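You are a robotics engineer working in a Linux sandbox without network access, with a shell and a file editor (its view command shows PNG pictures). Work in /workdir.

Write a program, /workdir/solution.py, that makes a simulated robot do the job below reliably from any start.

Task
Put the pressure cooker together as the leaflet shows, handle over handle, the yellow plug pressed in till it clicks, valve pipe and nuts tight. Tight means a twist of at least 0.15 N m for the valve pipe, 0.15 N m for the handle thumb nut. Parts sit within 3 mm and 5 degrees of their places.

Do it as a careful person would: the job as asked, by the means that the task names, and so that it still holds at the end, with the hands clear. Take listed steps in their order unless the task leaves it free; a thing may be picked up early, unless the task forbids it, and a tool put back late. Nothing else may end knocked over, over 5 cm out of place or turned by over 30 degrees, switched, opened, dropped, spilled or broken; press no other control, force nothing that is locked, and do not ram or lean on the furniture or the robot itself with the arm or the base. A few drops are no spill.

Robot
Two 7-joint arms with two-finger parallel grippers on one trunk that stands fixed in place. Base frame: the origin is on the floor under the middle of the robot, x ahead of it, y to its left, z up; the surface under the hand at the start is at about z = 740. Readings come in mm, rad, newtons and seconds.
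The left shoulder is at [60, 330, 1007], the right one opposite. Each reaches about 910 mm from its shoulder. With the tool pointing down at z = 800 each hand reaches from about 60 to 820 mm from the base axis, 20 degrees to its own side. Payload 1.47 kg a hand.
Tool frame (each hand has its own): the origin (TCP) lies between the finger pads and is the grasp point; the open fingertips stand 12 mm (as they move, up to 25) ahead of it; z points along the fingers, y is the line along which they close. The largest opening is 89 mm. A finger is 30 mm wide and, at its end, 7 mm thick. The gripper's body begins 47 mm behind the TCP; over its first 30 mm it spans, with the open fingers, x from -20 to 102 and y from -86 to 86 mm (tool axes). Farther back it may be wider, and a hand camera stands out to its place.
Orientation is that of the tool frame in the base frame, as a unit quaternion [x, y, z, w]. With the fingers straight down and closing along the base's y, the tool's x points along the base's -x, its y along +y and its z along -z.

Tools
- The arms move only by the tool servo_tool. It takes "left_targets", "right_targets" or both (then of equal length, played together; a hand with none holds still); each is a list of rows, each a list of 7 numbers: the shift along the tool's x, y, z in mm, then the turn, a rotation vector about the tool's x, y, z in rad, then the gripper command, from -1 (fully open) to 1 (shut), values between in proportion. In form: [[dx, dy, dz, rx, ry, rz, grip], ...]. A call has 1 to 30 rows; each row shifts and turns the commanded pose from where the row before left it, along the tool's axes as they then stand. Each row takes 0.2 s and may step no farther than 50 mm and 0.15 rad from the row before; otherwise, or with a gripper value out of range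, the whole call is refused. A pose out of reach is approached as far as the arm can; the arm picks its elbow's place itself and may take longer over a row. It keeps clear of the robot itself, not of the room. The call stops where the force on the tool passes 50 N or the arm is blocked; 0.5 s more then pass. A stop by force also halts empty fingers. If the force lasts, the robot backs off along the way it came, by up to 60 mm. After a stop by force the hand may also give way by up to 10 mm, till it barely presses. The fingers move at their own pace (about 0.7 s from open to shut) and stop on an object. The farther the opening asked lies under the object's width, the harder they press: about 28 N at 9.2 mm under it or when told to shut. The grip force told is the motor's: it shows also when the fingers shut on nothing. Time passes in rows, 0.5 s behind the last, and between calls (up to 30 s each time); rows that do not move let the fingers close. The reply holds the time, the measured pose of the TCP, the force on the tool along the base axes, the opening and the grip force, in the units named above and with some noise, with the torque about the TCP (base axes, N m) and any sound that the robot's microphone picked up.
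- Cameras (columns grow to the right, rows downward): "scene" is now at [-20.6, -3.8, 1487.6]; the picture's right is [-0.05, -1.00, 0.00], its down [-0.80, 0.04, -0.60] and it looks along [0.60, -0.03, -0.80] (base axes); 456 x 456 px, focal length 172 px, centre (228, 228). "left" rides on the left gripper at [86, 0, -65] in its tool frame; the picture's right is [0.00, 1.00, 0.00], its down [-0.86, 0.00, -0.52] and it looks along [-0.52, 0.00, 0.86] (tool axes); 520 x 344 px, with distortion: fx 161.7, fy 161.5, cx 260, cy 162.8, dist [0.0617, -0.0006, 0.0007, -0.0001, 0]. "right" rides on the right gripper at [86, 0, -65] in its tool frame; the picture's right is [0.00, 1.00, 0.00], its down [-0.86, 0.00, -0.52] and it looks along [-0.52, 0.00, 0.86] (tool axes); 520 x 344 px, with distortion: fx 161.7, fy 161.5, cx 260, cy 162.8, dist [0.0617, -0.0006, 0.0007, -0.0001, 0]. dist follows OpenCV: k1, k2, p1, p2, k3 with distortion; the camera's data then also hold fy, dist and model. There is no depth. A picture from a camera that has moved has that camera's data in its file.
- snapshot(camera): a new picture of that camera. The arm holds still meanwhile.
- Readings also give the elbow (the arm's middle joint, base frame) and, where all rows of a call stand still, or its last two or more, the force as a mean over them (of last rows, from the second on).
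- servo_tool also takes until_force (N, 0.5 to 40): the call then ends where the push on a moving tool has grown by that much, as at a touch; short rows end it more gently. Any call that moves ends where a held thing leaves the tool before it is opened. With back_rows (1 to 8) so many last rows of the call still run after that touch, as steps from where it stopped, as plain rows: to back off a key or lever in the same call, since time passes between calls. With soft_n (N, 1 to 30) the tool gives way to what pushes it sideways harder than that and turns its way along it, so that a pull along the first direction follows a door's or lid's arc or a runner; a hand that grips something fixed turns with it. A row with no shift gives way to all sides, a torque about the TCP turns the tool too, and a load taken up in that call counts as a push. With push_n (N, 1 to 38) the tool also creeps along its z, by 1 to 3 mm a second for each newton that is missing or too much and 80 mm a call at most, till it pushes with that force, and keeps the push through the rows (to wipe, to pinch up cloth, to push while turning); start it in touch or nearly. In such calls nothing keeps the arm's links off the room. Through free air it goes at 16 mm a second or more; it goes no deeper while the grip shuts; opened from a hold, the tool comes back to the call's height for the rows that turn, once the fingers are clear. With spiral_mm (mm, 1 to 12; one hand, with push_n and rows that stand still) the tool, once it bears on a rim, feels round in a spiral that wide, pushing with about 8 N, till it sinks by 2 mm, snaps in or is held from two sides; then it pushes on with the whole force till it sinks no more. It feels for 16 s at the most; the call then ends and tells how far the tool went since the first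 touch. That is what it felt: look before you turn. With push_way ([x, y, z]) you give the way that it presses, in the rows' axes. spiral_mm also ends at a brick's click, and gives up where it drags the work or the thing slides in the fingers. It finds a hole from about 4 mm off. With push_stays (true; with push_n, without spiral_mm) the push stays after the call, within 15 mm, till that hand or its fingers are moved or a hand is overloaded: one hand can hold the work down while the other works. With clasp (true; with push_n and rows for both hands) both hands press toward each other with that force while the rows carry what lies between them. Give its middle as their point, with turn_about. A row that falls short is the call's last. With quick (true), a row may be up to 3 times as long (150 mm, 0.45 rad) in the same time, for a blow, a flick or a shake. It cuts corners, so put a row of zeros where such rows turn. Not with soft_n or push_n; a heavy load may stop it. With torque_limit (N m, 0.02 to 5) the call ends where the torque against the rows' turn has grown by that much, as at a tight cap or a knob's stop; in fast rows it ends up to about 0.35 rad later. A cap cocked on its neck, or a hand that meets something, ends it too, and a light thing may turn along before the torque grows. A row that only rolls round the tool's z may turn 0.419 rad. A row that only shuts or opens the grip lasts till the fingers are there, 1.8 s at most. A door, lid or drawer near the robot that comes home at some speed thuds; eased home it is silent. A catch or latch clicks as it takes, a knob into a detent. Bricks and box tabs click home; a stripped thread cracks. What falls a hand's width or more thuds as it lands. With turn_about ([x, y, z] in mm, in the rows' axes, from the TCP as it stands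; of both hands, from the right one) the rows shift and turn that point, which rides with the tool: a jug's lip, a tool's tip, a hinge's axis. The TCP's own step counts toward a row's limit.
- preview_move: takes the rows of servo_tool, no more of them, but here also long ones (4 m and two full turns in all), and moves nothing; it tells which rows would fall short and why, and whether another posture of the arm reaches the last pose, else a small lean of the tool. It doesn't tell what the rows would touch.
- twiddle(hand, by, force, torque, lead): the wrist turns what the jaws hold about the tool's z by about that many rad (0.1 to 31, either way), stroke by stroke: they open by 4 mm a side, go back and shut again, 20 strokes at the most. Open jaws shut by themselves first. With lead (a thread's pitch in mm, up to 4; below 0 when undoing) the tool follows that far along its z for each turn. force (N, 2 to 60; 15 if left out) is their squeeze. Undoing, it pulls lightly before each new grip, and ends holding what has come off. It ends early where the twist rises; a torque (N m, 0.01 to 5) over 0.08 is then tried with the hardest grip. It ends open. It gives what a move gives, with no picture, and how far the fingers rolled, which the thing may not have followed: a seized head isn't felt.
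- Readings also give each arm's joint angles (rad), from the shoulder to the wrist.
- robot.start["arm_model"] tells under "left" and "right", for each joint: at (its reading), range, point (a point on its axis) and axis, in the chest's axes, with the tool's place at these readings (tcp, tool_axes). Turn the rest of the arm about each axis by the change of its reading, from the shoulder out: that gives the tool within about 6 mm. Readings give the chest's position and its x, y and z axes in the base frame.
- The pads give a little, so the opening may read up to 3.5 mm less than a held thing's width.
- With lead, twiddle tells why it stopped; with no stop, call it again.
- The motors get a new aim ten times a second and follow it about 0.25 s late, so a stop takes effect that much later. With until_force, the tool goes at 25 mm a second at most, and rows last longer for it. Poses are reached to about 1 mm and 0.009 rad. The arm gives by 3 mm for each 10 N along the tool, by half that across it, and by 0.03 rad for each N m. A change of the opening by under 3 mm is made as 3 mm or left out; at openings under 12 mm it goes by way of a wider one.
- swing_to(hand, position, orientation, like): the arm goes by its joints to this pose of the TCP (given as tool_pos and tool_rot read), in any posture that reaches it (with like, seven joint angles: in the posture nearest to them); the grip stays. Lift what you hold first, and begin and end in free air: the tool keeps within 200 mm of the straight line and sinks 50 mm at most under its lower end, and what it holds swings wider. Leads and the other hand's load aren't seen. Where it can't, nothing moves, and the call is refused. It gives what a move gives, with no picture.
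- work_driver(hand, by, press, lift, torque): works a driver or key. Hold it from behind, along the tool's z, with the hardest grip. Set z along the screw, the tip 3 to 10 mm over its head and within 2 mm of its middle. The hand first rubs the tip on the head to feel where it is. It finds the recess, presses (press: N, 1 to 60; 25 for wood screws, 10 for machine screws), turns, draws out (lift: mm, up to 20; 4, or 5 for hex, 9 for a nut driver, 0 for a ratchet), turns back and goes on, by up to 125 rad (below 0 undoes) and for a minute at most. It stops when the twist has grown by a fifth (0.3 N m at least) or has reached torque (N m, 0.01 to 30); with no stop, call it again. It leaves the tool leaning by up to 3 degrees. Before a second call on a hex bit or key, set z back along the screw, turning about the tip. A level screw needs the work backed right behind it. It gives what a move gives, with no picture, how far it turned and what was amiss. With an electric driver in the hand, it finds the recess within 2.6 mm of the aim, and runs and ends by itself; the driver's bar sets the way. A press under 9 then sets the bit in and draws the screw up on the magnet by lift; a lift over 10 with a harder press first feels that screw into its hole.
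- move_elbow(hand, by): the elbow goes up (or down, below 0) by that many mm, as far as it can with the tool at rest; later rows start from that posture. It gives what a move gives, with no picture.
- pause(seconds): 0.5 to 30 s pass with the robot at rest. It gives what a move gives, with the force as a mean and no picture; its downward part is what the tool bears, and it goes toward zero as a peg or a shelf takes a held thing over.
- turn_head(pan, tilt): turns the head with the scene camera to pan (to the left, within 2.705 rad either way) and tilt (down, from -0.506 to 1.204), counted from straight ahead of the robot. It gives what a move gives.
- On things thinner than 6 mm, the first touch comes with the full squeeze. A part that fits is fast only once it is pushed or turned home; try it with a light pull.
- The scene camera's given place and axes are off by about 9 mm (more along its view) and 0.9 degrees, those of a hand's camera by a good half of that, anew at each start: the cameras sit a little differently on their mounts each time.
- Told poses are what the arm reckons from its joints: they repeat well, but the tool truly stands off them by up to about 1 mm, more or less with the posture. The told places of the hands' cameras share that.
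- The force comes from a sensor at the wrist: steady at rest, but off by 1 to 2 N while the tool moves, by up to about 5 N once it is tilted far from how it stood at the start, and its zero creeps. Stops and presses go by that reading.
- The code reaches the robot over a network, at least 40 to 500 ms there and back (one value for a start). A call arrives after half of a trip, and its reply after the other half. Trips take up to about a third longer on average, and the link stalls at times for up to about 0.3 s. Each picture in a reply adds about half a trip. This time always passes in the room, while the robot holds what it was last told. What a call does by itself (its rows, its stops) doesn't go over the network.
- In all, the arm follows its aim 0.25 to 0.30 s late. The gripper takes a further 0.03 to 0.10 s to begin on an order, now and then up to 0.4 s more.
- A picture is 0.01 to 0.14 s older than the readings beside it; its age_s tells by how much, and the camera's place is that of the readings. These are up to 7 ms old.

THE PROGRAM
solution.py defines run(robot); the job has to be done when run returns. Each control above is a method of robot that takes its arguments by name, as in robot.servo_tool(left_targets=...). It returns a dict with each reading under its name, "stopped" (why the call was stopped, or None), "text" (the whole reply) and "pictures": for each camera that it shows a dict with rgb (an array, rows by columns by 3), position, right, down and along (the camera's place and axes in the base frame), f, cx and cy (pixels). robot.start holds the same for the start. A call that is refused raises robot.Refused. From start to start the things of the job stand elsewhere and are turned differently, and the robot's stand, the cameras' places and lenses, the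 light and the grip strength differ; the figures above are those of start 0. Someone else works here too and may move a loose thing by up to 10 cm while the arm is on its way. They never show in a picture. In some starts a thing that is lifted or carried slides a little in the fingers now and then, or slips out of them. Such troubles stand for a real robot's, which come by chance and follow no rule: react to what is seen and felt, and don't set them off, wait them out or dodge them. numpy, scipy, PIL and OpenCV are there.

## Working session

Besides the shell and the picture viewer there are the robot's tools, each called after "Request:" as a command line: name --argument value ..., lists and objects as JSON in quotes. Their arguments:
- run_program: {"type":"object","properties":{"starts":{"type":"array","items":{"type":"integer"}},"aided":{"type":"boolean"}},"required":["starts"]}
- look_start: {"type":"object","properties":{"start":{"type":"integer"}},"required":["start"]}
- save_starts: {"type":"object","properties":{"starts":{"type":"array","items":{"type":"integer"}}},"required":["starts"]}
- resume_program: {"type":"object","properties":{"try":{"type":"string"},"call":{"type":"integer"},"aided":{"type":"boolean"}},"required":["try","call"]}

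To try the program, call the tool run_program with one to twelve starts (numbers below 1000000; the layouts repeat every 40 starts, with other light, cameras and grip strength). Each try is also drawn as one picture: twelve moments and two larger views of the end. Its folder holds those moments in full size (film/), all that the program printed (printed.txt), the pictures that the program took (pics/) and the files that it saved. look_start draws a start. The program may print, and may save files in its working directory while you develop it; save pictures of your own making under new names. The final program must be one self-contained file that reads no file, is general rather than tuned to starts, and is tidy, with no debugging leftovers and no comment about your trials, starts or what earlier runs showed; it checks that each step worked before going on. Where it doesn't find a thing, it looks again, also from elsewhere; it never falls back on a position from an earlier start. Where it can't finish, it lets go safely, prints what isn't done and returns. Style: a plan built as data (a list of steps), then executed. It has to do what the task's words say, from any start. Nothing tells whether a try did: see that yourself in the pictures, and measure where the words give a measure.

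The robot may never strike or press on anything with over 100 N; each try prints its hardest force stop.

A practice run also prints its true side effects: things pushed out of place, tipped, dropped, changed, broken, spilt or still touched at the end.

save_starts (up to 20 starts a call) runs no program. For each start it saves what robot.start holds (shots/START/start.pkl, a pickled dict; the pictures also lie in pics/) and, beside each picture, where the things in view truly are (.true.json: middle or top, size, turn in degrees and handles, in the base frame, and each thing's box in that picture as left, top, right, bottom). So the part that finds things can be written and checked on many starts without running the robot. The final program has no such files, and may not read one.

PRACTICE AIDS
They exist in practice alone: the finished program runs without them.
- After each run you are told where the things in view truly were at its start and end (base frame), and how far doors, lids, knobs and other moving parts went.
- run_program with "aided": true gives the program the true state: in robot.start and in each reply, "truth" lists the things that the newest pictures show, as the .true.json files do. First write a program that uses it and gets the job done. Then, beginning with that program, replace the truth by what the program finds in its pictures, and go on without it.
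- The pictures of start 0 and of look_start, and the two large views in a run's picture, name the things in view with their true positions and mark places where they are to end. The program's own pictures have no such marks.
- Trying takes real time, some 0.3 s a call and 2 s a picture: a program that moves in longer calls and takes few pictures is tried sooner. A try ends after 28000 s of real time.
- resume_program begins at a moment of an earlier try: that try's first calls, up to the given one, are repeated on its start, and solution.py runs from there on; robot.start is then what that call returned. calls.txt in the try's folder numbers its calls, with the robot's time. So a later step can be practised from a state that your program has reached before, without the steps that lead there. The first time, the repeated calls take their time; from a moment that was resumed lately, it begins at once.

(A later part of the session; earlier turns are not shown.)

```bash
cd /workdir && cat src/n_bench.py
```

```text
# ---------------------------------------------------------------- the bench: what is where, and how to get there

PARKING = {"left": vec(400, 450, 1020), "right": vec(400, -450, 1020)}
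STATIONS = (("left", vec(620, 330, 1120)), ("right", vec(620, -320, 1120)), ("right", vec(640, 0, 1150)))
STATION_SHIFTS = (vec(0, 0, 0), vec(-90, 70, -20), vec(70, -70, -20))
GAUGE_VIEWS = ((110, (-40, 0, 0)), (250, (-40, 0, 0)), (180, (-120, 70, 10)), (180, (-120, -70, 10)), (180, (-100, 0, 90)))
MOST_ROLL = 2.35


def best(options, merit, lack):
    """The option of the highest merit, which must not be below zero."""
    merits = [merit(option) for option in options]
    if not merits or max(merits) < 0:
        raise Trouble(lack)
    return options[int(np.argmax(merits))]


def apart(p, q):
    return float(norm((p - q)[:2]))


def from_path(p, a, b):
    """The level distance of p from the straight way between a and b."""
    way = (b - a)[:2]
    return apart(p, a + (b - a) * np.clip((p - a)[:2] @ way / (way @ way + 1e-9), 0, 1))


def is_lying(thing):
    return abs(thing.pose.R[2, 2]) < 0.5


class Bench:
    """The two arms, and the things on the table as last seen."""

    def __init__(self, robot):
        readings = dict(robot.start)
        self.arms = {side: Arm(robot, readings, side) for side in SHOULDERS}
        self.things = []
        self.fitted = []
        self.load = None
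        self.view = None

    def all_of(self, *kinds):
        return [thing for thing in self.things if thing.kind in kinds]

    def one(self, kind):
        return next(iter(self.all_of(kind)), None)

    def put(self, kind, pose):
        """Note the pose of a thing of which there is only one."""
        if self.one(kind) is None:
            self.things.append(Thing(kind, pose))
        self.one(kind).pose = pose

    def covers(self, but=None):
        return [(thing.solids, thing.pose) for thing in self.all_of(POT, LID) if thing is not but]

    def floor_at(self, p):
        for rests in self.all_of(RESTS):
            if apart(rests.pose @ WASHER_STAND, p) < 14:
                return TABLE + TRAY_FLOOR + STAND
        on_tray = any((np.abs(tray.pose.inverse() @ p)[:2] < (163, 113)).all() for tray in self.all_of(*TRAYS))
        return TABLE + TRAY_FLOOR * on_tray

    # Room for the hand

    def fitness(self, arm, pose, opening, but=None):
        """Up to 10: how well the arm reaches pose and the hand has room there. Below zero it does not."""
        merit = min(10, arm.slack(pose) / 3, 20 * (MOST_ROLL - abs(arm.roll(pose))))
        hand = hand_solids(opening) + CAMERA_AND_WRIST
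        for thing in self.things:
            if merit > 0 and thing is not but and apart(thing.middle, pose.p) < 330:
                merit = min(merit, separation(hand, pose, thing.solids, thing.pose, 12.0) - 1.5)
        return merit

    def nearest_arm(self, p):
        return self.arms["left" if p[1] > 170 else "right"]

    def bulk(self, arm, pose):
        """How far the hand at pose, with what it holds, reaches below the TCP and sideways."""
        pts = np.array([vec(0, 0, -28 if pose.R[2, 2] < -0.85 else -50), vec(105, 0, 0)])
        if self.load and self.load.arm is arm:
            pts = np.r_[pts, (pose @ self.load.held) @ wireframe(self.load.thing.solids) - pose.p]
        return -pts[:, 2].min(), norm(pts[:, :2], axis=1).max()

    def travel(self, arm, goal):
        """Bring the hand to goal over all that lies between."""
        for other in self.arms.values():
            if other is not arm and apart(other.aim.p, goal.p) < 480:
                self.park(other)
        start, level = arm.aim, TABLE + 60
        if apart(start.p, goal.p) < 25 and norm(rotvec(start.R.T @ goal.R)) < 0.15:
            return arm.move(goal)
        hang, radius = np.maximum(self.bulk(arm, start), self.bulk(arm, goal))
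        pot = self.one(POT)
        if pot is None or any(from_path(pot.pose @ (X * x), start.p, goal.p) < reach + radius
                              for x, reach in ((0, 110), (150, 30), (220, 30))):
            level = 10 + max([TABLE + 130] + [(pose @ wireframe(solids))[:, 2].max() for solids, pose in self.covers()])
        up, over = (pose.shifted(Z * max(level + hang - pose.p[2], 0)) for pose in (start, goal))
        arm.approach(*((up, over) if arm.is_plain() else (up,)))
        if not arm.is_at(over):
            arm.approach(arm.aim.shifted(Z * 60))
            arm.swing(over.shifted(Z * 60))
        if over.p[2] > goal.p[2] or not arm.is_at(goal):
            arm.move(goal)

    def park(self, arm):
        if norm(arm.aim.p - PARKING[arm.side]) > 10:
            arm.approach(arm.aim.shifted(Z * max(990 - arm.aim.p[2], 0)), Pose(PARKING[arm.side], pointing_down(np.pi)))

    # Looking

    def look_over(self, arm, p, height, yaw=np.pi):
        """A view down on p, as near to this height and yaw as the hand finds room."""
        def pose_of(option):
            more, turned, lean = option
            return camera_at(p + Z * (height + more) - toward(yaw + turned) * (20 - height * np.tan(lean)),
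                             yaw + turned, lean)

        options = sorted(product((0, 30, 60, 120), degrees(-180, 150, 30), (0, rad(25))),
                         key=lambda option: option[0] + 20 * abs(option[1]) + 150 * option[2])
        for pose in map(pose_of, options):
            if self.fitness(arm, pose, arm.opening) > 5:
                self.travel(arm, pose)
                self.view = arm.look()
                return self.view
        raise Trouble("there is no room to look from")

    def note_small_parts(self, view, within):
        """Put what the view shows of the small parts in place of what was known there."""
        found = small_parts(view, self.floor_at, self.covers(), within)
        for thing in self.all_of(*SMALL):
            in_sight = apart(thing.middle, view.camera.p) < within - 10 and view.shows(
                circle(thing.middle, 24)[0], self.covers()).all()
            if in_sight or any(apart(thing.middle, other.middle) < 16 for other in found):
                self.things.remove(thing)
        self.things += found
        return found

    def survey(self, shift=STATION_SHIFTS[0]):
        """Look over the whole table, and note all that is not yet part of the cooker."""
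        views = []
        for side, eye in STATIONS:
            self.travel(self.arms[side], camera_at(eye + shift, np.pi, rad(20)))
            views.append(self.arms[side].look())
        left, right, middle = views

        def note(kind, findings, least):
            pose, merit = max(findings, key=lambda finding: finding[1])
            if merit > least:
                self.put(kind, pose)

        if LID in self.fitted:
            note(LID, [spot_round(middle, LID, TABLE + LID_SEAT)], 0.2)
            self.one(POT).pose.p = self.one(LID).pose.p - Z * LID_SEAT
        else:
            note(POT, [spot_round(middle, POT, TABLE)], 0.2)
            note(LID, [spot_round(left, LID, TABLE + TRAY_FLOOR, self.covers(self.one(LID)))], 0.2)
        if GASKET not in self.fitted:
            note(GASKET, [spot_gasket(view, TABLE + z) for view in (right, middle) for z in (TRAY_FLOOR + STAND, FLANGE)], 0.4)
        for tray, view, kind in zip(TRAYS, (right, left), (GASKET, LID)):
            if self.one(tray):
                self.put(tray, spot_tray(view, tray, self.one(tray).pose.p, 12, self.covers()))
            elif self.one(kind):
                self.put(tray, spot_tray(view, tray, self.one(kind).pose.p - X * 45, 100, self.covers()))
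        if self.one(TRAYS[0]):
            self.put(RESTS, self.one(TRAYS[0]).pose)
        if HANDLE not in self.fitted:
            note(HANDLE, [spot_handle(view, self.floor_at, self.covers()) for view in (left, middle)], 0.1)
        for view in (left, middle, right):
            self.note_small_parts(view, 330)

    def track(self, view, thing, all_round=False):
        """Correct the thing's pose from a close view; with all_round, that of a pot or lid which may have been moved.

        Returns how far it stands from where it was thought to be; endlessly far if it does not show.
        """
        covers, pivot = self.covers(thing) * (LID not in self.fitted), X * 158 * (thing.kind is HANDLE)
        if thing.kind is GASKET:
            pose, misfit = fit_ring(view, thing.pose)
            shows = misfit < 0.6
        elif all_round:
            pose = thing.pose
            for span, step in ((108, 3), (4, 1)):
                pose = search(view, on_axis(thing.solids), [pose], span, step, covers, 250)[0]
            pose, score = spot_turn(view, thing, pose, covers, 0.06)
            pose, share = fit([view], thing.solids, pose, LEVEL_TURNED, covers=covers)
            shows = share > 0.42 and score > 0.1
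        else:
            turned = [thing.pose @ upright(pivot, yaw) @ Pose(-pivot) for yaw in degrees(-8, 8, 2)]
            pose = search(view, thing.solids, turned, 7.5, 1.25, covers, 250)[0]
            pose, share = fit([view], thing.solids, pose, LEVEL_TURNED, covers=covers, pivot=pivot)
            shows = share > 0.35
        if not shows:
            return np.inf
        moved, thing.pose = apart(pose @ pivot, thing.pose @ pivot), pose
        if thing.kind is LID and LID in self.fitted:
            self.one(POT).pose = Pose(pose.p - Z * LID_SEAT, self.one(POT).pose.R)
        return moved

    def look_across(self, arm, thing, p, height):
        """A view down on p with the thing's length across the picture, where it is widest."""
        yaws = thing.pose.yaw + vec(1, -1) * np.pi / 2
        return self.look_over(arm, p, height, min(yaws, key=lambda yaw: abs(arm.roll(Pose(p, pointing_down(yaw))))))

    def inspect(self, arm, thing):
        """Look closely at the thing. Returns it as it is seen now, or None."""
        if thing.kind in SMALL:
            p = thing.middle
            thing.inspected = True
            view = self.look_over(arm, p, 135)
            thing = min(self.note_small_parts(view, 150), key=lambda other: apart(other.middle, p), default=None)
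            if thing is None or apart(thing.middle, p) > 20:
                return None
            thing.pose = fit([view], thing.solids, thing.pose, LEVEL_TURNED if is_lying(thing) else LEVEL, (1.6, 1.2),
                             pivot=Z * thing.kind.height / 2)[0]
            thing.inspected = True
            return thing
        if thing.kind is GASKET:
            view = self.look_over(arm, thing.middle, 190)
        elif thing.kind is HANDLE:
            view = self.look_across(arm, thing, thing.middle, 190)
            thing.pose = spot_handle(view, self.floor_at, self.covers())[0] or thing.pose
        else:
            view = self.look_across(arm, thing, thing.pose @ vec(55, 0, LIP if thing.kind is POT else 15), 200)
        return thing if self.track(view, thing, thing.kind in (POT, LID)) < 25 else None

    def find(self, kind, arm=None):
        """A thing of this kind, freshly seen from near. Where it is not found, the table is looked over anew."""
        for shift in (*STATION_SHIFTS, None):
            for _ in range(5 if kind in SMALL else 2):
                alike = [thing for thing in self.all_of(*SMALL) if thing.kind.tint is kind.tint and not thing.inspected]
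                thing = self.one(kind) or next(iter(alike), None)
                thing = thing and self.inspect(arm or self.nearest_arm(thing.middle), thing)
                if thing and thing.kind is kind:
                    return thing
            if shift is not None:
                self.survey(shift)
        raise Trouble(f"the {kind.name} was not found")

    def gauge(self, arm, ring):
        """Find how the hand's camera truly sits, from five views of the gasket at ring. Returns its place."""
        views = []
        for yaw, offset in GAUGE_VIEWS:
            poses = [Pose(ring + Z * height + offset, pointing_down(rad(yaw))) for height in range(85, 200, 20)]
            self.travel(arm, next((pose for pose in poses if self.fitness(arm, pose, arm.opening) > 8), poses[-1]))
            views.append(arm.look())
        mount, ring, misfit = solve_mount(views, ring)
        if misfit > 0.4:
            raise Trouble("the views of the gasket do not agree")
        arm.mount = mount
        return ring
```

```bash
cd /workdir && cat src/o_hands.py
```

```text
# ---------------------------------------------------------------- taking things up and setting them down

HOVER = 32.0
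PECKS = 24
SPOTS = np.array([(x, y, 0) for x, y in product(np.arange(-4, 4.1, 0.2), repeat=2)])

Grip = namedtuple("Grip", "pose opening width")
Load = namedtuple("Load", "arm thing grip held")


def tips_at(p, axes, width):
    """The tool pose with these axes that has the middle of the fingertips at p, when they hold this width."""
    return Pose(p - axes[:, 2] * tip_length(width), axes)


def ready_grips(thing):
    """Grips on a small part from which it can be set on its seat: they leave its lower end free."""
    kind, axis = thing.kind, thing.pose.R[:, 2]
    if axis[2] < -0.2:
        return []
    if is_lying(thing):
        lean = rad(8)
        tips = thing.pose @ (Z * (kind.hold + FINGER)) + Z * (FINGER * np.sin(lean) - kind.body.outer)
        poses = [tips_at(tips, pointing_down(heading(-axis), -lean), kind.width)]
    else:
        poses = [tips_at(thing.pose @ (Z * kind.hold), pointing_down(yaw), kind.width) for yaw in degrees(0, 345, 15)]
    return [Grip(pose, kind.width + room, kind.width) for pose in poses for room in (16, 9)]


def laying_axes(thing, grip):
    """The tool's axes for laying the part down from this grip: as it was or, if it was head down, on its side."""
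    x, _, z = grip.pose.R.T @ thing.pose.R[:, 2]
    return grip.pose.R if thing.pose.R[2, 2] > -0.2 else pointing_down(0, np.arctan(z / (x or 1e-9)))


def spare_grips(thing):
    """Grips on a small part that are only good for laying it elsewhere."""
    kind, lying, grips = thing.kind, is_lying(thing), []
    centre = thing.pose @ (Z * (kind.body.low + kind.body.high) / 2)
    floor = (thing.pose @ wireframe(kind.solids))[:, 2].min()
    heights = [floor] + [floor + TRAY_RIM - TRAY_FLOOR + 0.8] * bool(centre[2] - floor > 9.5)
    for turned, lean, side, z in product(degrees(0, 330, 90 if lying else 30), degrees(-24, 24, 12), (-8, 0, 8), heights):
        axes = pointing_down(heading(thing.pose.R[:, 2 if lying else 0]) + turned, lean)
        endwise = lying and abs(np.sin(turned)) > 0.5
        width, p = (kind.height, thing.middle) if endwise else (kind.width, centre)
        if side * lean >= 0 and not (endwise and kind is PIPE):
            tips = vec(p[0], p[1], z + FINGER * abs(np.sin(lean))) + side * unit(axes[:, 0] * (1, 1, 0))
            grips.append(Grip(tips_at(tips, axes, width), width + 10, width))
    return [grip for grip in grips if -0.45 < laying_axes(thing, grip)[2, 0] < 0.93]


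class Hands(Bench):
    """The bench, with ways to take things up and to set them down."""

    def grip_merit(self, arm, thing, grip):
        merit = self.fitness(arm, grip.pose, grip.opening, thing)
        return merit if merit < 0 else (min(merit, 6) + 0.2 * min(grip.opening - grip.width, 16)
                                        + 1 + np.cos(grip.pose.yaw) + 20 * (1 - grip.pose.R[2, 2]))

    def still_there(self, view, thing, within):
        if thing.kind in SMALL:
            return coverage(view, thing.kind, thing.pose) > 0.5
        return self.track(view, Thing(thing.kind, thing.pose, thing.mounted)) < within

    def take(self, arm, thing, grip):
        """Close the hand on the thing. Returns the thing's pose in the tool frame."""
        arm.set_opening(grip.opening)
        self.travel(arm, grip.pose.shifted(Z * HOVER))
        if not self.still_there(arm.look(), thing, max(4.5, 0.3 * (grip.opening - grip.width))):
            raise Trouble(f"the {thing.kind.name} is no longer where it was seen")
        arm.touch(-Z * (HOVER - 3), 5, 5)
        if arm.tool.p[2] > grip.pose.p[2] + 6:
            raise Trouble(f"the fingers met something on their way to the {thing.kind.name}")
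        arm.settle(grip.pose.shifted(Z * 3), 0.4 if thing.kind in SMALL else 1.0)
        if is_lying(thing):
            arm.touch(-Z * 6, 3)
        else:
            arm.touch(-Z * 3, 4)
        arm.set_opening(0)
        if abs(arm.opening - grip.width) > 2.5:
            raise Trouble(f"the fingers missed the {thing.kind.name}")
        held = arm.tool.inverse() @ thing.pose
        return held.shifted((grip.pose.inverse() @ thing.pose).p[1] * Y - held.p[1] * Y)

    def pick(self, arm, thing, grip):
        """Take the thing and lift it clear."""
        self.load = Load(arm, thing, grip, self.take(arm, thing, grip))
        self.things.remove(thing)
        arm.move(arm.aim.shifted(Z * 25), step=10)
        self.check_load()

    def is_held(self):
        return self.load.arm.opening > self.load.grip.width - 2.5

    def check_load(self):
        if not self.is_held():
            raise Trouble(f"the {self.load.thing.kind.name} slipped out of the fingers")

    def carry(self, pose, to):
        """Bring what is held to pose, over the thing to, and see that both are as they should be."""
        arm, thing, grip, held = self.load
        self.travel(arm, pose @ held.inverse())
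        self.check_load()
        view = arm.look()
        view.covers.append((thing.solids, pose))
        if thing.kind is not LID and not self.still_there(view, to, 5):
            raise Trouble(f"the {to.kind.name} is no longer where it was seen")

    def let_go(self, arm, opening):
        self.load = None
        arm.set_opening(opening)
        arm.move(arm.aim.shifted(Z * 30), step=15)

    def lay_down(self, pose):
        """Set what is held down at pose."""
        arm, thing, grip, held = self.load
        self.travel(arm, (pose @ held.inverse()).shifted(Z * 15))
        arm.touch(-Z * 20, 3)
        self.things.append(Thing(thing.kind, pose))
        self.let_go(arm, grip.opening)

    def drag(self, thing, grips, goal):
        """Slide the thing to goal, by the best of the grips, which are given in its own frame."""
        start = thing.pose
        angle = wrap(goal.yaw - start.yaw)
        angles = [angle] + [angle - np.sign(angle) * 2 * np.pi] * (abs(angle) > 2.4)

        def way(angle, count):
            return [upright(start.p + share * (goal.p - start.p), start.yaw + share * angle)
                    for share in np.linspace(0, 1, count)]

        def merit(option):
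            arm, grip, angle = option
            poses = [pose @ grip.pose for pose in way(angle, 9)]
            rolls = np.unwrap([arm.roll(pose) for pose in poses])
            room = min(20 * (MOST_ROLL - np.abs(rolls).max()), *(arm.slack(pose.shifted(Z * HOVER)) / 3 for pose in poses))
            return room if room < 0 else min(room, 12) + 6 * (grip.width > 20) + (arm is self.arms["right"])

        arm, grip, angle = best(list(product(self.arms.values(), grips, angles)), merit, f"the {thing.kind.name} is out of reach")
        self.take(arm, thing, grip._replace(pose=start @ grip.pose))
        held = thing.pose.inverse() @ arm.aim
        arm.follow([pose @ held for pose in way(angle, int(max(apart(goal.p, start.p) / 10, abs(angle) / 0.06)) + 3)])
        end = arm.tool @ held.inverse()
        thing.pose = upright((*end.p[:2], start.p[2]), end.yaw)
        self.let_go(arm, grip.opening)

    def best_grip(self, arm, thing, grips):
        """The grip that has most room, or None."""
        merits = [self.grip_merit(arm, thing, grip) for grip in grips]
        return grips[int(np.argmax(merits))] if max(merits, default=-1) > 0 else None

    def make_room(self, arm, thing):
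        """Shift the part or, where the fingers do not get at it, one of its neighbours."""
        for other in sorted(self.all_of(*SMALL), key=lambda other: apart(other.middle, thing.middle))[:3]:
            other = other if other is thing else self.inspect(arm, other)
            grip = other and self.best_grip(arm, other, spare_grips(other))
            if grip:
                return self.shift(arm, other, grip)
        raise Trouble(f"the fingers do not get at the {thing.kind.name}")

    def shift(self, arm, thing, grip):
        """Lay a small part where, and turned so that, a ready grip has room."""
        tray, held = self.one(TRAYS[0]).pose, grip.pose.inverse() @ thing.pose
        rest = resting(thing.kind, laying_axes(thing, grip) @ held.R)
        poses = [upright(tray @ vec(x, y, TRAY_FLOOR), yaw) @ rest
                 for x, y, yaw in product(range(-120, 71, 38), (-66, -22, 22, 66), degrees(0, 330, 30))]

        def merit(pose):
            laid, tool = Thing(thing.kind, pose), pose @ held.inverse()
            ready = min(ready_grips(laid), key=lambda ready: abs(arm.roll(ready.pose)))
            if (max(abs(arm.roll(ready.pose)) + 0.5, abs(arm.roll(tool))) > MOST_ROLL
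                    or any(apart(other.middle, laid.middle) < 45 for other in self.all_of(*SMALL) if other is not thing)):
                return -1
            room = min(self.fitness(arm, tool, grip.opening, thing), self.fitness(arm, ready.pose, ready.opening, thing))
            return room * (2 - abs(arm.roll(ready.pose)) / 3 - apart(laid.middle, thing.middle) / 1000)

        pose = best(poses, merit, f"there is no room to lay the {thing.kind.name} down")
        self.pick(arm, thing, grip)
        self.lay_down(pose)

    def fetch(self, kind):
        """Take up a small part of this kind."""
        for _ in range(4):
            thing = self.find(kind)
            arm = self.nearest_arm(thing.middle)
            grip = self.best_grip(arm, thing, ready_grips(thing))
            if grip:
                return self.pick(arm, thing, grip)
            self.make_room(arm, thing)
        raise Trouble(f"the {kind.name} could not be taken up")

    def insert(self, pose, seat):
        """Lower what is held to pose, trying the likeliest spots round about till it has entered the seat."""
        arm, goal = self.load.arm, pose @ self.load.held.inverse()
        odds = np.exp(-norm(SPOTS, axis=1))
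        height = seat.mouth + 6
        for _ in range(PECKS):
            arm.settle(goal.shifted(SPOTS[odds.argmax()] + Z * height), 0.3)
            arm.touch(-Z * (height + 3), seat.push)
            self.check_load()
            off = arm.tool.p - goal.p
            if off[2] < seat.mouth - seat.entry:
                return off[2]
            odds *= 1 - 0.95 * np.exp(-(norm(SPOTS[:, :2] - off[:2], axis=1) / seat.play) ** 4)
            height = max(off[2], seat.mouth) + 2.5
            arm.move(arm.aim.shifted(Z * (height - off[2])))
        raise Trouble(f"the {seat.kind.name} did not go on its seat")

    def recover(self):
        """Put back what is held, and bring both hands into free air."""
        for arm in self.arms.values():
            arm.aim = arm.tool
        if self.load and self.is_held() and not self.load.arm.touch(Z * 20, 12, 4):
            self.lay_down(self.load.thing.pose)
        self.load = None
        for arm in self.arms.values():
            if arm.grip > 0.9:
                arm.set_opening(min(arm.opening + 12, FULL_OPENING))
            if arm.aim.p[2] < 960:
                arm.approach(arm.aim.shifted(Z * 50 - arm.aim.R[:, 2] * 30 * (arm.aim.R[2, 2] < -0.5)), step=20)
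```

```bash
cd /workdir && cat src/p_steps.py src/z_plan.py
```

```text
# ---------------------------------------------------------------- the steps

# Where a part goes: its origin in the frame of what takes it; how high over that it first meets the mark
# (the solids that take it); how far it must then sink to have entered, under what push and with what play.
Seat = namedtuple("Seat", "kind x z mouth entry push play mark", defaults=((),))
RIM_SEAT = Seat(LID, 0, LID_SEAT, 12, 9, 5, 2.0)
PLUG_SEAT = Seat(PLUG, SOCKET_X, SOCKET_TOP - 8, 8, 2.5, 7, 0.8, LID.solids[4:5])
WASHER_SEAT = Seat(WASHER, 0, BOSS_TOP, 11.4, 6, 3, 0.55, LID.solids[2:4])
PIPE_SEAT = Seat(PIPE, 0, BOSS_TOP + 3, 8.4, 1.8, 3, 0.7, LID.solids[2:4])
WEIGHT_SEAT = Seat(WEIGHT, 0, BOSS_TOP + 16.7, 15.6, 10, 3, 0.7, (PIPE.body.moved(0, BOSS_TOP + 3),))
HANDLE_SEAT = Seat(HANDLE, 0, BRACKET_TOP, 25, 19, 4, 0.7)
NUT_SEATS = [Seat(NUT, x, BRACKET_TOP + TAB_TOP, 13, 1.2, 2.5, 0.7) for x in STUDS_X]
HANDLE_WAY = rad(120)
STROKE = 4.2
TIGHT = 0.21
# Where the left hand holds the cooker: the fingertips' x and z on the lid, and the lean of the wrist.
BY_BRACKET, BY_HANDLES = (125, 5, rad(20)), (218, -3, rad(35))


class Job(Hands):
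    """The steps of the leaflet. Each looks first, so that it can be tried again after a mishap."""

    def __init__(self, robot):
        super().__init__(robot)
        self.begun = set()

    def get_bearings(self):
        """Find the things on the table, and gauge the right camera at the gasket."""
        for shift in STATION_SHIFTS:
            self.survey(shift)
            if len(self.all_of(POT, GASKET, LID)) == 3:
                gasket = self.one(GASKET)
                gasket.pose = Pose(self.gauge(self.arms["right"], gasket.pose.p))
                return
        raise Trouble("pot, lid and gasket were not all found")

    def pot_merit(self, goal):
        """How well both hands can work at the pot and beside it, once it is drawn to goal."""
        start = self.one(POT).pose.p
        room = [separation(POT.solids[:1], goal, tray.kind.solids, tray.pose) for tray in self.all_of(*TRAYS)]
        room += [min(apart(thing.middle, goal.p) - 135, from_path(thing.middle, start, goal.p) - 100)
                 for thing in self.all_of(*SMALL)]
        room += [apart(thing.middle, goal @ (X * 220)) - 110 for thing in self.all_of(HANDLE)]
        room += [self.arms[side].slack(Pose(goal @ vec(x, 0, 240), pointing_down(np.pi)))
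                 for side, x in (("left", 0), ("right", STUDS_X[1]))]
        return 100 + min(25, *room) - 0.04 * abs(goal.p[1] + 20)

    def stand_pot(self):
        """Draw the pot to where both hands reach all of it."""
        x = max(540, self.one(TRAYS[0]).pose.p[0] - 105)
        grips = [Grip(Pose((185, 0, 128), pointing_down(yaw)), 60, 27.5) for yaw in (0, np.pi)]
        grips += [Grip(upright(np.zeros(3), at) @ Pose((87, 0, 127), pointing_down(yaw)), 50, 14.3)
                  for at in degrees(30, 330, 15) for yaw in (np.pi / 2, -np.pi / 2)]
        for _ in range(4):
            pot = self.find(POT)
            goal = best([upright((x, y, TABLE), HANDLE_WAY) for y in range(-160, 141, 10)], self.pot_merit, "no room for the pot")
            if (abs(pot.pose.p[0] - x) < 15 and abs(wrap(goal.yaw - pot.pose.yaw)) < rad(12)
                    and self.pot_merit(pot.pose) > self.pot_merit(goal) - 8):
                return
            self.drag(pot, grips, goal)
        raise Trouble("the pot did not come to its place")

    def lay_gasket(self):
        """Lay the gasket round the pot's lip, and nudge it where it has come to lie on top of that."""
        arm = self.arms["right"]
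        for _ in range(4):
            pot, gasket = self.find(POT), self.find(GASKET)
            off = gasket.pose.p - pot.pose.p
            if off[2] < FLANGE / 2:
                self.bring_gasket(arm, gasket, pot)
            elif norm(off[:2]) > 3:
                self.nudge_gasket(arm, pot.pose.p, off * (1, 1, 0))
                gasket.pose = Pose(pot.pose.p + Z * FLANGE)
            else:
                self.fitted.append(GASKET)
                pot.mounted = (GASKET.body.moved(0, FLANGE),)
                return
        raise Trouble("the gasket does not lie in its place")

    def bring_gasket(self, arm, gasket, pot):
        seat = Pose(pot.pose.p + Z * FLANGE)
        grips = [Grip(upright(gasket.pose.p, at) @ Pose((89.6, 0, 25.3), pointing_down(yaw)), 30, 8.3)
                 for at in degrees(0, 345, 15) for yaw in (np.pi / 2, -np.pi / 2)]
        move = seat.p - gasket.pose.p
        grip = best(grips, lambda grip: min(self.grip_merit(arm, gasket, grip),
                                            2 * self.fitness(arm, grip.pose.shifted(move + Z * 20), grip.opening)),
                    "there is no room to take the gasket")
        self.pick(arm, gasket, grip)
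        self.carry(seat.shifted(Z * 35), pot)
        arm.settle(seat.shifted(Z * 12) @ self.load.held.inverse())
        arm.touch(-Z * 14, 3)
        self.let_go(arm, 20)
        self.put(GASKET, seat)

    def nudge_gasket(self, arm, centre, off):
        """Push the gasket, which lies off the pot's centre by so much, back with the shut fingers."""
        axes = min((pointing_down(heading(off) + side * np.pi / 2) for side in (-1, 1)),
                   key=lambda axes: abs(arm.roll(Pose(centre, axes))))
        end = tips_at(centre + unit(off) * (GASKET.body.outer + 7) + Z * (FLANGE + 2), axes, 0)
        arm.set_opening(0)
        self.travel(arm, end.shifted(off + 15 * unit(off)))
        arm.touch(end.p - arm.aim.p, 3)
        arm.move(arm.aim.shifted(5 * unit(off)))
        self.let_go(arm, 20)

    def gauge_left(self):
        self.gauge(self.arms["left"], self.one(POT).pose.p + Z * FLANGE)
        self.survey()

    def set_lid(self):
        arm = self.arms["left"]
        pot = self.find(POT, arm)
        lid = self.find(LID, arm)
        seat = pot.pose.shifted(Z * LID_SEAT)
        move = seat @ lid.pose.inverse()
        grips = [Grip(tips_at(lid.pose @ (Z * 23), pointing_down(yaw), 27.9), 50, 27.9) for yaw in degrees(0, 345, 15)]
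        grip = best(grips, lambda grip: min(self.grip_merit(arm, lid, grip),
                                            self.grip_merit(arm, lid, grip._replace(pose=move @ grip.pose))),
                    "there is no room to take the lid")
        self.pick(arm, lid, grip)
        self.carry(seat.shifted(Z * 36), pot)
        self.insert(seat, RIM_SEAT)
        self.let_go(arm, 50)
        self.put(LID, seat)
        self.fitted.append(LID)

    def line_up(self, within=rad(2.5)):
        """Turn the lid till its bracket stands over the pot's handle."""
        grips = [Grip(tips_at(vec(122, 0, 10), pointing_down(yaw), 26), 46, 26) for yaw in (0, np.pi)]
        for _ in range(4):
            lid, pot = self.find(LID, self.arms["right"]), self.one(POT)
            pot.pose, score = spot_turn(self.view, pot, pot.pose, self.covers(pot), 0.03)
            pot.pose = fit([self.view], POT.solids[2:], pot.pose, vec(0, 0, 0, 0, 0, 0.1), covers=self.covers(pot))[0]
            if abs(wrap(pot.pose.yaw - lid.pose.yaw)) < within:
                return
            self.drag(lid, grips, upright(lid.pose.p, pot.pose.yaw))
        raise Trouble("the lid did not come round")

    def sight(self, arm, seat):
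        """Look down on the seat. Returns the pose that the part is to have there."""
        lid = self.one(LID)
        at = vec(np.mean(STUDS_X) if seat is HANDLE_SEAT else seat.x, 0, seat.z + seat.mouth)
        for _ in range(2):
            view = self.look_across(arm, lid, lid.pose @ at, 135)
            if self.track(view, lid, True) < 15:
                pose = lid.pose
                if seat.mark:
                    pose = fit([view], seat.mark, pose, LEVEL, (1.5, 1.2), [(lid.solids, pose)])[0]
                return pose @ Pose((seat.x, 0, seat.z))
            self.find(LID, arm)
        raise Trouble(f"the seat of the {seat.kind.name} does not show")

    def bears(self, seat):
        """Whether the part shows on its seat, once it has been brought there."""
        if seat not in self.begun:
            return False
        lid = self.find(LID, self.arms["right"])
        return coverage(self.view, seat.kind, lid.pose @ Pose((seat.x, 0, seat.z))) > 0.65

    def mount(self, seat):
        self.fitted.append(seat.kind)
        self.one(LID).mounted += tuple(solid.moved(seat.x, seat.z) for solid in seat.kind.solids)

    def place(self, seat, roll=None):
        """Fetch a small part and set it on its seat, at about this roll of the wrist. Returns the arm, still holding it."""
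        kind = seat.kind
        p = self.sight(self.arms["right"], seat).p
        self.fetch(kind)
        arm, held = self.load.arm, self.load.held

        def merit(pose):
            goal = pose @ held.inverse()
            room = self.fitness(arm, goal.shifted(Z * (seat.mouth + 10)), kind.width + 12)
            if goal.R[2, 2] > -0.8:
                return room if room < 0 else room + 1 + np.cos(arm.roll(goal))
            return room if room < 0 else room + 1 + np.cos(goal.yaw if roll is None else arm.roll(goal) - roll)

        pose = best([upright(p, yaw) for yaw in degrees(0, 350, 10)], merit, f"there is no room to set the {kind.name} down")
        self.carry(pose.shifted(Z * (seat.mouth + 14)), self.one(LID))
        self.begun.add(seat)
        self.insert(pose, seat)
        return arm

    def put_on(self, seat):
        if not self.bears(seat):
            self.let_go(self.place(seat), seat.kind.width + 12)
            if not self.bears(seat):
                raise Trouble(f"the {seat.kind.name} is not on its seat")
        self.mount(seat)

    def feel_top(self, pose, kind):
        """Set the shut fingers on top of the part that should be at pose. Returns by how much it stands higher."""
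        arm = self.arms["right"]
        top = tips_at(pose @ (Z * kind.height), pointing_down(pose.yaw + np.pi / 2), 0)
        arm.set_opening(0)
        self.travel(arm, top.shifted(Z * 14))
        arm.settle(arm.aim, 0.6)
        arm.touch(-Z * 18, 4)
        return arm.tool.p[2] - top.p[2]

    def press_home(self, seat):
        """Press the part till it clicks."""
        arm = self.arms["right"]
        proud = self.feel_top(self.sight(arm, seat), seat.kind) - arm.tool.p[2]
        arm.follow([arm.aim] * 12, push_n=37)
        arm.ease()
        proud += arm.tool.p[2]
        self.let_go(arm, 40)
        if abs(proud) > (2.5 if arm.clicks else 1):
            raise Trouble(f"the {seat.kind.name} is not home")

    def hold_handles(self, x, z, lean):
        """Shut the left hand on the lid's bracket or the handles, with the wrist leaning outward."""
        arm = self.arms["left"]
        pose = self.one(LID).pose @ tips_at(vec(x, 0, z), pointing_down(np.pi, -lean), 27)
        arm.set_opening(FULL_OPENING)
        arm.move(pose @ Pose(-Z * 130), pose @ Pose(-Z * 65))
        if arm.touch(pose.p - arm.aim.p, 6, 5):
            raise Trouble("the fingers met something on their way to the handles")
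        arm.set_opening(0)
        if abs(arm.opening - 27) > 2.5:
            raise Trouble("the fingers missed the handles")

    def leave_handles(self):
        arm = self.arms["left"]
        arm.set_opening(60)
        arm.move(arm.aim @ Pose(-Z * 100))
        self.park(arm)

    def screw_grip(self, seat, p, yaw=None):
        """The right hand's pose on a threaded part at p; where no yaw is given, rolled back for a full stroke."""
        yaw = self.arms["right"].bearing(p) + np.pi + STROKE / 2 if yaw is None else yaw
        return tips_at(vec(*p[:2], TABLE + LID_SEAT + seat.z + seat.kind.body.low + 3), pointing_down(yaw), seat.kind.width)

    def take_hold(self, seat, grip):
        arm = self.arms["right"]
        arm.settle(grip, 0.7)
        arm.set_opening(0)
        if abs(arm.opening - seat.kind.width) > 2.5:
            self.begun.remove(seat)
            raise Trouble(f"the {seat.kind.name} is not on its thread")

    def stroke(self, seat, push):
        """Turn the part in the fingers as far as the wrist goes, and let go. Tells whether the twist rose on the way."""
        arm = self.arms["right"]
        risen = arm.spin(STROKE / 2 - arm.roll(arm.aim), 0.2, torque_limit=0.08, push_n=push)["stopped"]
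        arm.ease()
        arm.set_opening(seat.kind.width + 9)
        return bool(risen)

    def run_down(self, seat, push):
        """Look where the part is and give it up to three strokes. Tells whether the twist has risen."""
        arm, risen = self.arms["right"], False
        grip = self.screw_grip(seat, self.sight(arm, seat).p)
        arm.set_opening(seat.kind.width + 9)
        self.travel(arm, grip.shifted(Z * 35))
        for _ in range(3):
            if not risen:
                arm.spin(-STROKE / 2 - arm.roll(arm.aim), 0.4)
                self.take_hold(seat, grip)
                risen = self.stroke(seat, push)
        arm.move(arm.aim.shifted(Z * 35))
        return risen

    def tighten(self, seat, hold):
        """Turn the part in small steps while the left hand holds the cooker. Tells whether the wrist feels it tight."""
        arm, tight = self.arms["right"], False
        pose = self.sight(arm, seat)
        grip = self.screw_grip(seat, pose.p, pose.yaw + 0.25)
        self.travel(arm, grip.shifted(Z * 35))
        self.hold_handles(*hold)
        for _ in range(3):
            if not tight:
                arm.move(grip)
                rest = arm.twist()
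                self.take_hold(seat, grip)
                tight = any(arm.creep(0.08) - rest > TIGHT for _ in range(6))
                arm.set_opening(seat.kind.width + 9)
        self.leave_handles()
        arm.move(arm.aim.shifted(Z * 35))
        return tight

    def screw_on(self, seat, push, hold):
        """Set the part on its thread, turn it down and tighten it."""
        kind = seat.kind
        if seat not in self.begun:
            arm = self.place(seat, -STROKE / 2)
            if arm.side == "right" and arm.tool.R[2, 2] < -0.99:
                self.stroke(seat, push)
            self.let_go(arm, kind.width + 9)
        else:
            self.line_up(rad(6))
        if not any(self.run_down(seat, push) and self.tighten(seat, hold) for _ in range(8)):
            raise Trouble(f"the {kind.name} did not get tight")
        arm = self.arms["right"]
        proud = self.feel_top(self.sight(arm, seat), kind)
        self.let_go(arm, 40)
        if abs(proud) > 2.5:
            raise Trouble(f"the {kind.name} is not down on its seat")
        self.mount(seat)

    def set_handle(self):
        arm = self.arms["left"]
        if not self.bears(HANDLE_SEAT):
            pose = self.sight(arm, HANDLE_SEAT)
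            handle = self.find(HANDLE)
            move = pose @ handle.pose.inverse()
            grips = [Grip(handle.pose @ tips_at(vec(x, 0, 2), pointing_down(yaw), 27.5), 46, 27.5)
                     for x in (122, 145, 168) for yaw in (0, np.pi)]
            grip = best(grips, lambda grip: min(self.grip_merit(arm, handle, grip), self.grip_merit(
                arm, handle, grip._replace(pose=(move @ grip.pose).shifted(Z * 20)))), "there is no room to take the handle")
            self.pick(arm, handle, grip)
            self.carry(pose.shifted(Z * 42), self.one(LID))
            self.begun.add(HANDLE_SEAT)
            self.insert(pose, HANDLE_SEAT)
            self.let_go(arm, 46)
            if not self.bears(HANDLE_SEAT):
                raise Trouble("the handle is not on its seat")
        self.mount(HANDLE_SEAT)

    def square_handles(self):
        """Squeeze both handles between the fingers, so that one stands right over the other."""
        self.line_up(rad(6))
        self.park(self.arms["right"])
        self.hold_handles(*BY_HANDLES)
        self.leave_handles()

    def clear_hands(self):
        for arm in self.arms.values():
            self.park(arm)

# ---------------------------------------------------------------- the plan

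PLAN = [
    ("find the things", Job.get_bearings),
    ("stand the pot within reach", Job.stand_pot),
    ("lay the gasket on the pot", Job.lay_gasket),
    ("gauge the left camera", Job.gauge_left),
    ("set the lid on", Job.set_lid),
    ("turn the lid's bracket over the pot's handle", Job.line_up),
    ("set the plug in its socket", Job.put_on, PLUG_SEAT),
    ("press the plug home", Job.press_home, PLUG_SEAT),
    ("put the washer on", Job.put_on, WASHER_SEAT),
    ("screw the valve pipe tight", Job.screw_on, PIPE_SEAT, 8, BY_BRACKET),
    ("turn the lid back over the pot's handle", Job.line_up),
    ("put the weight on", Job.put_on, WEIGHT_SEAT),
    ("put the lid handle on", Job.set_handle),
    ("screw the inner thumb nut tight", Job.screw_on, NUT_SEATS[0], 3, BY_HANDLES),
    ("screw the outer thumb nut tight", Job.screw_on, NUT_SEATS[1], 2, BY_HANDLES),
    ("square handle over handle", Job.square_handles),
    ("take the hands away", Job.clear_hands),
]
TRIES = 6


def attempt(job, name, action, *details):
    """Carry out one step, trying again after a mishap. Tells whether it is done."""
    for _ in range(TRIES):
        try:
            action(job, *details)
            return True
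        except (Trouble, job.refusal) as trouble:
            print(f"{name}: {trouble}")
        for remedy in (job.recover, job.recover):
            try:
                remedy()
                break
            except (Trouble, job.refusal) as trouble:
                print(f"while backing off: {trouble}")
    return False


def run(robot):
    job = Job(robot)
    job.refusal = robot.Refused
    for index, step in enumerate(PLAN):
        if not attempt(job, *step):
            attempt(job, *PLAN[-1])
            print("Not done:", "; ".join(name for name, *_ in PLAN[index:-1]))
            return
    print("The pressure cooker is put together.")
```

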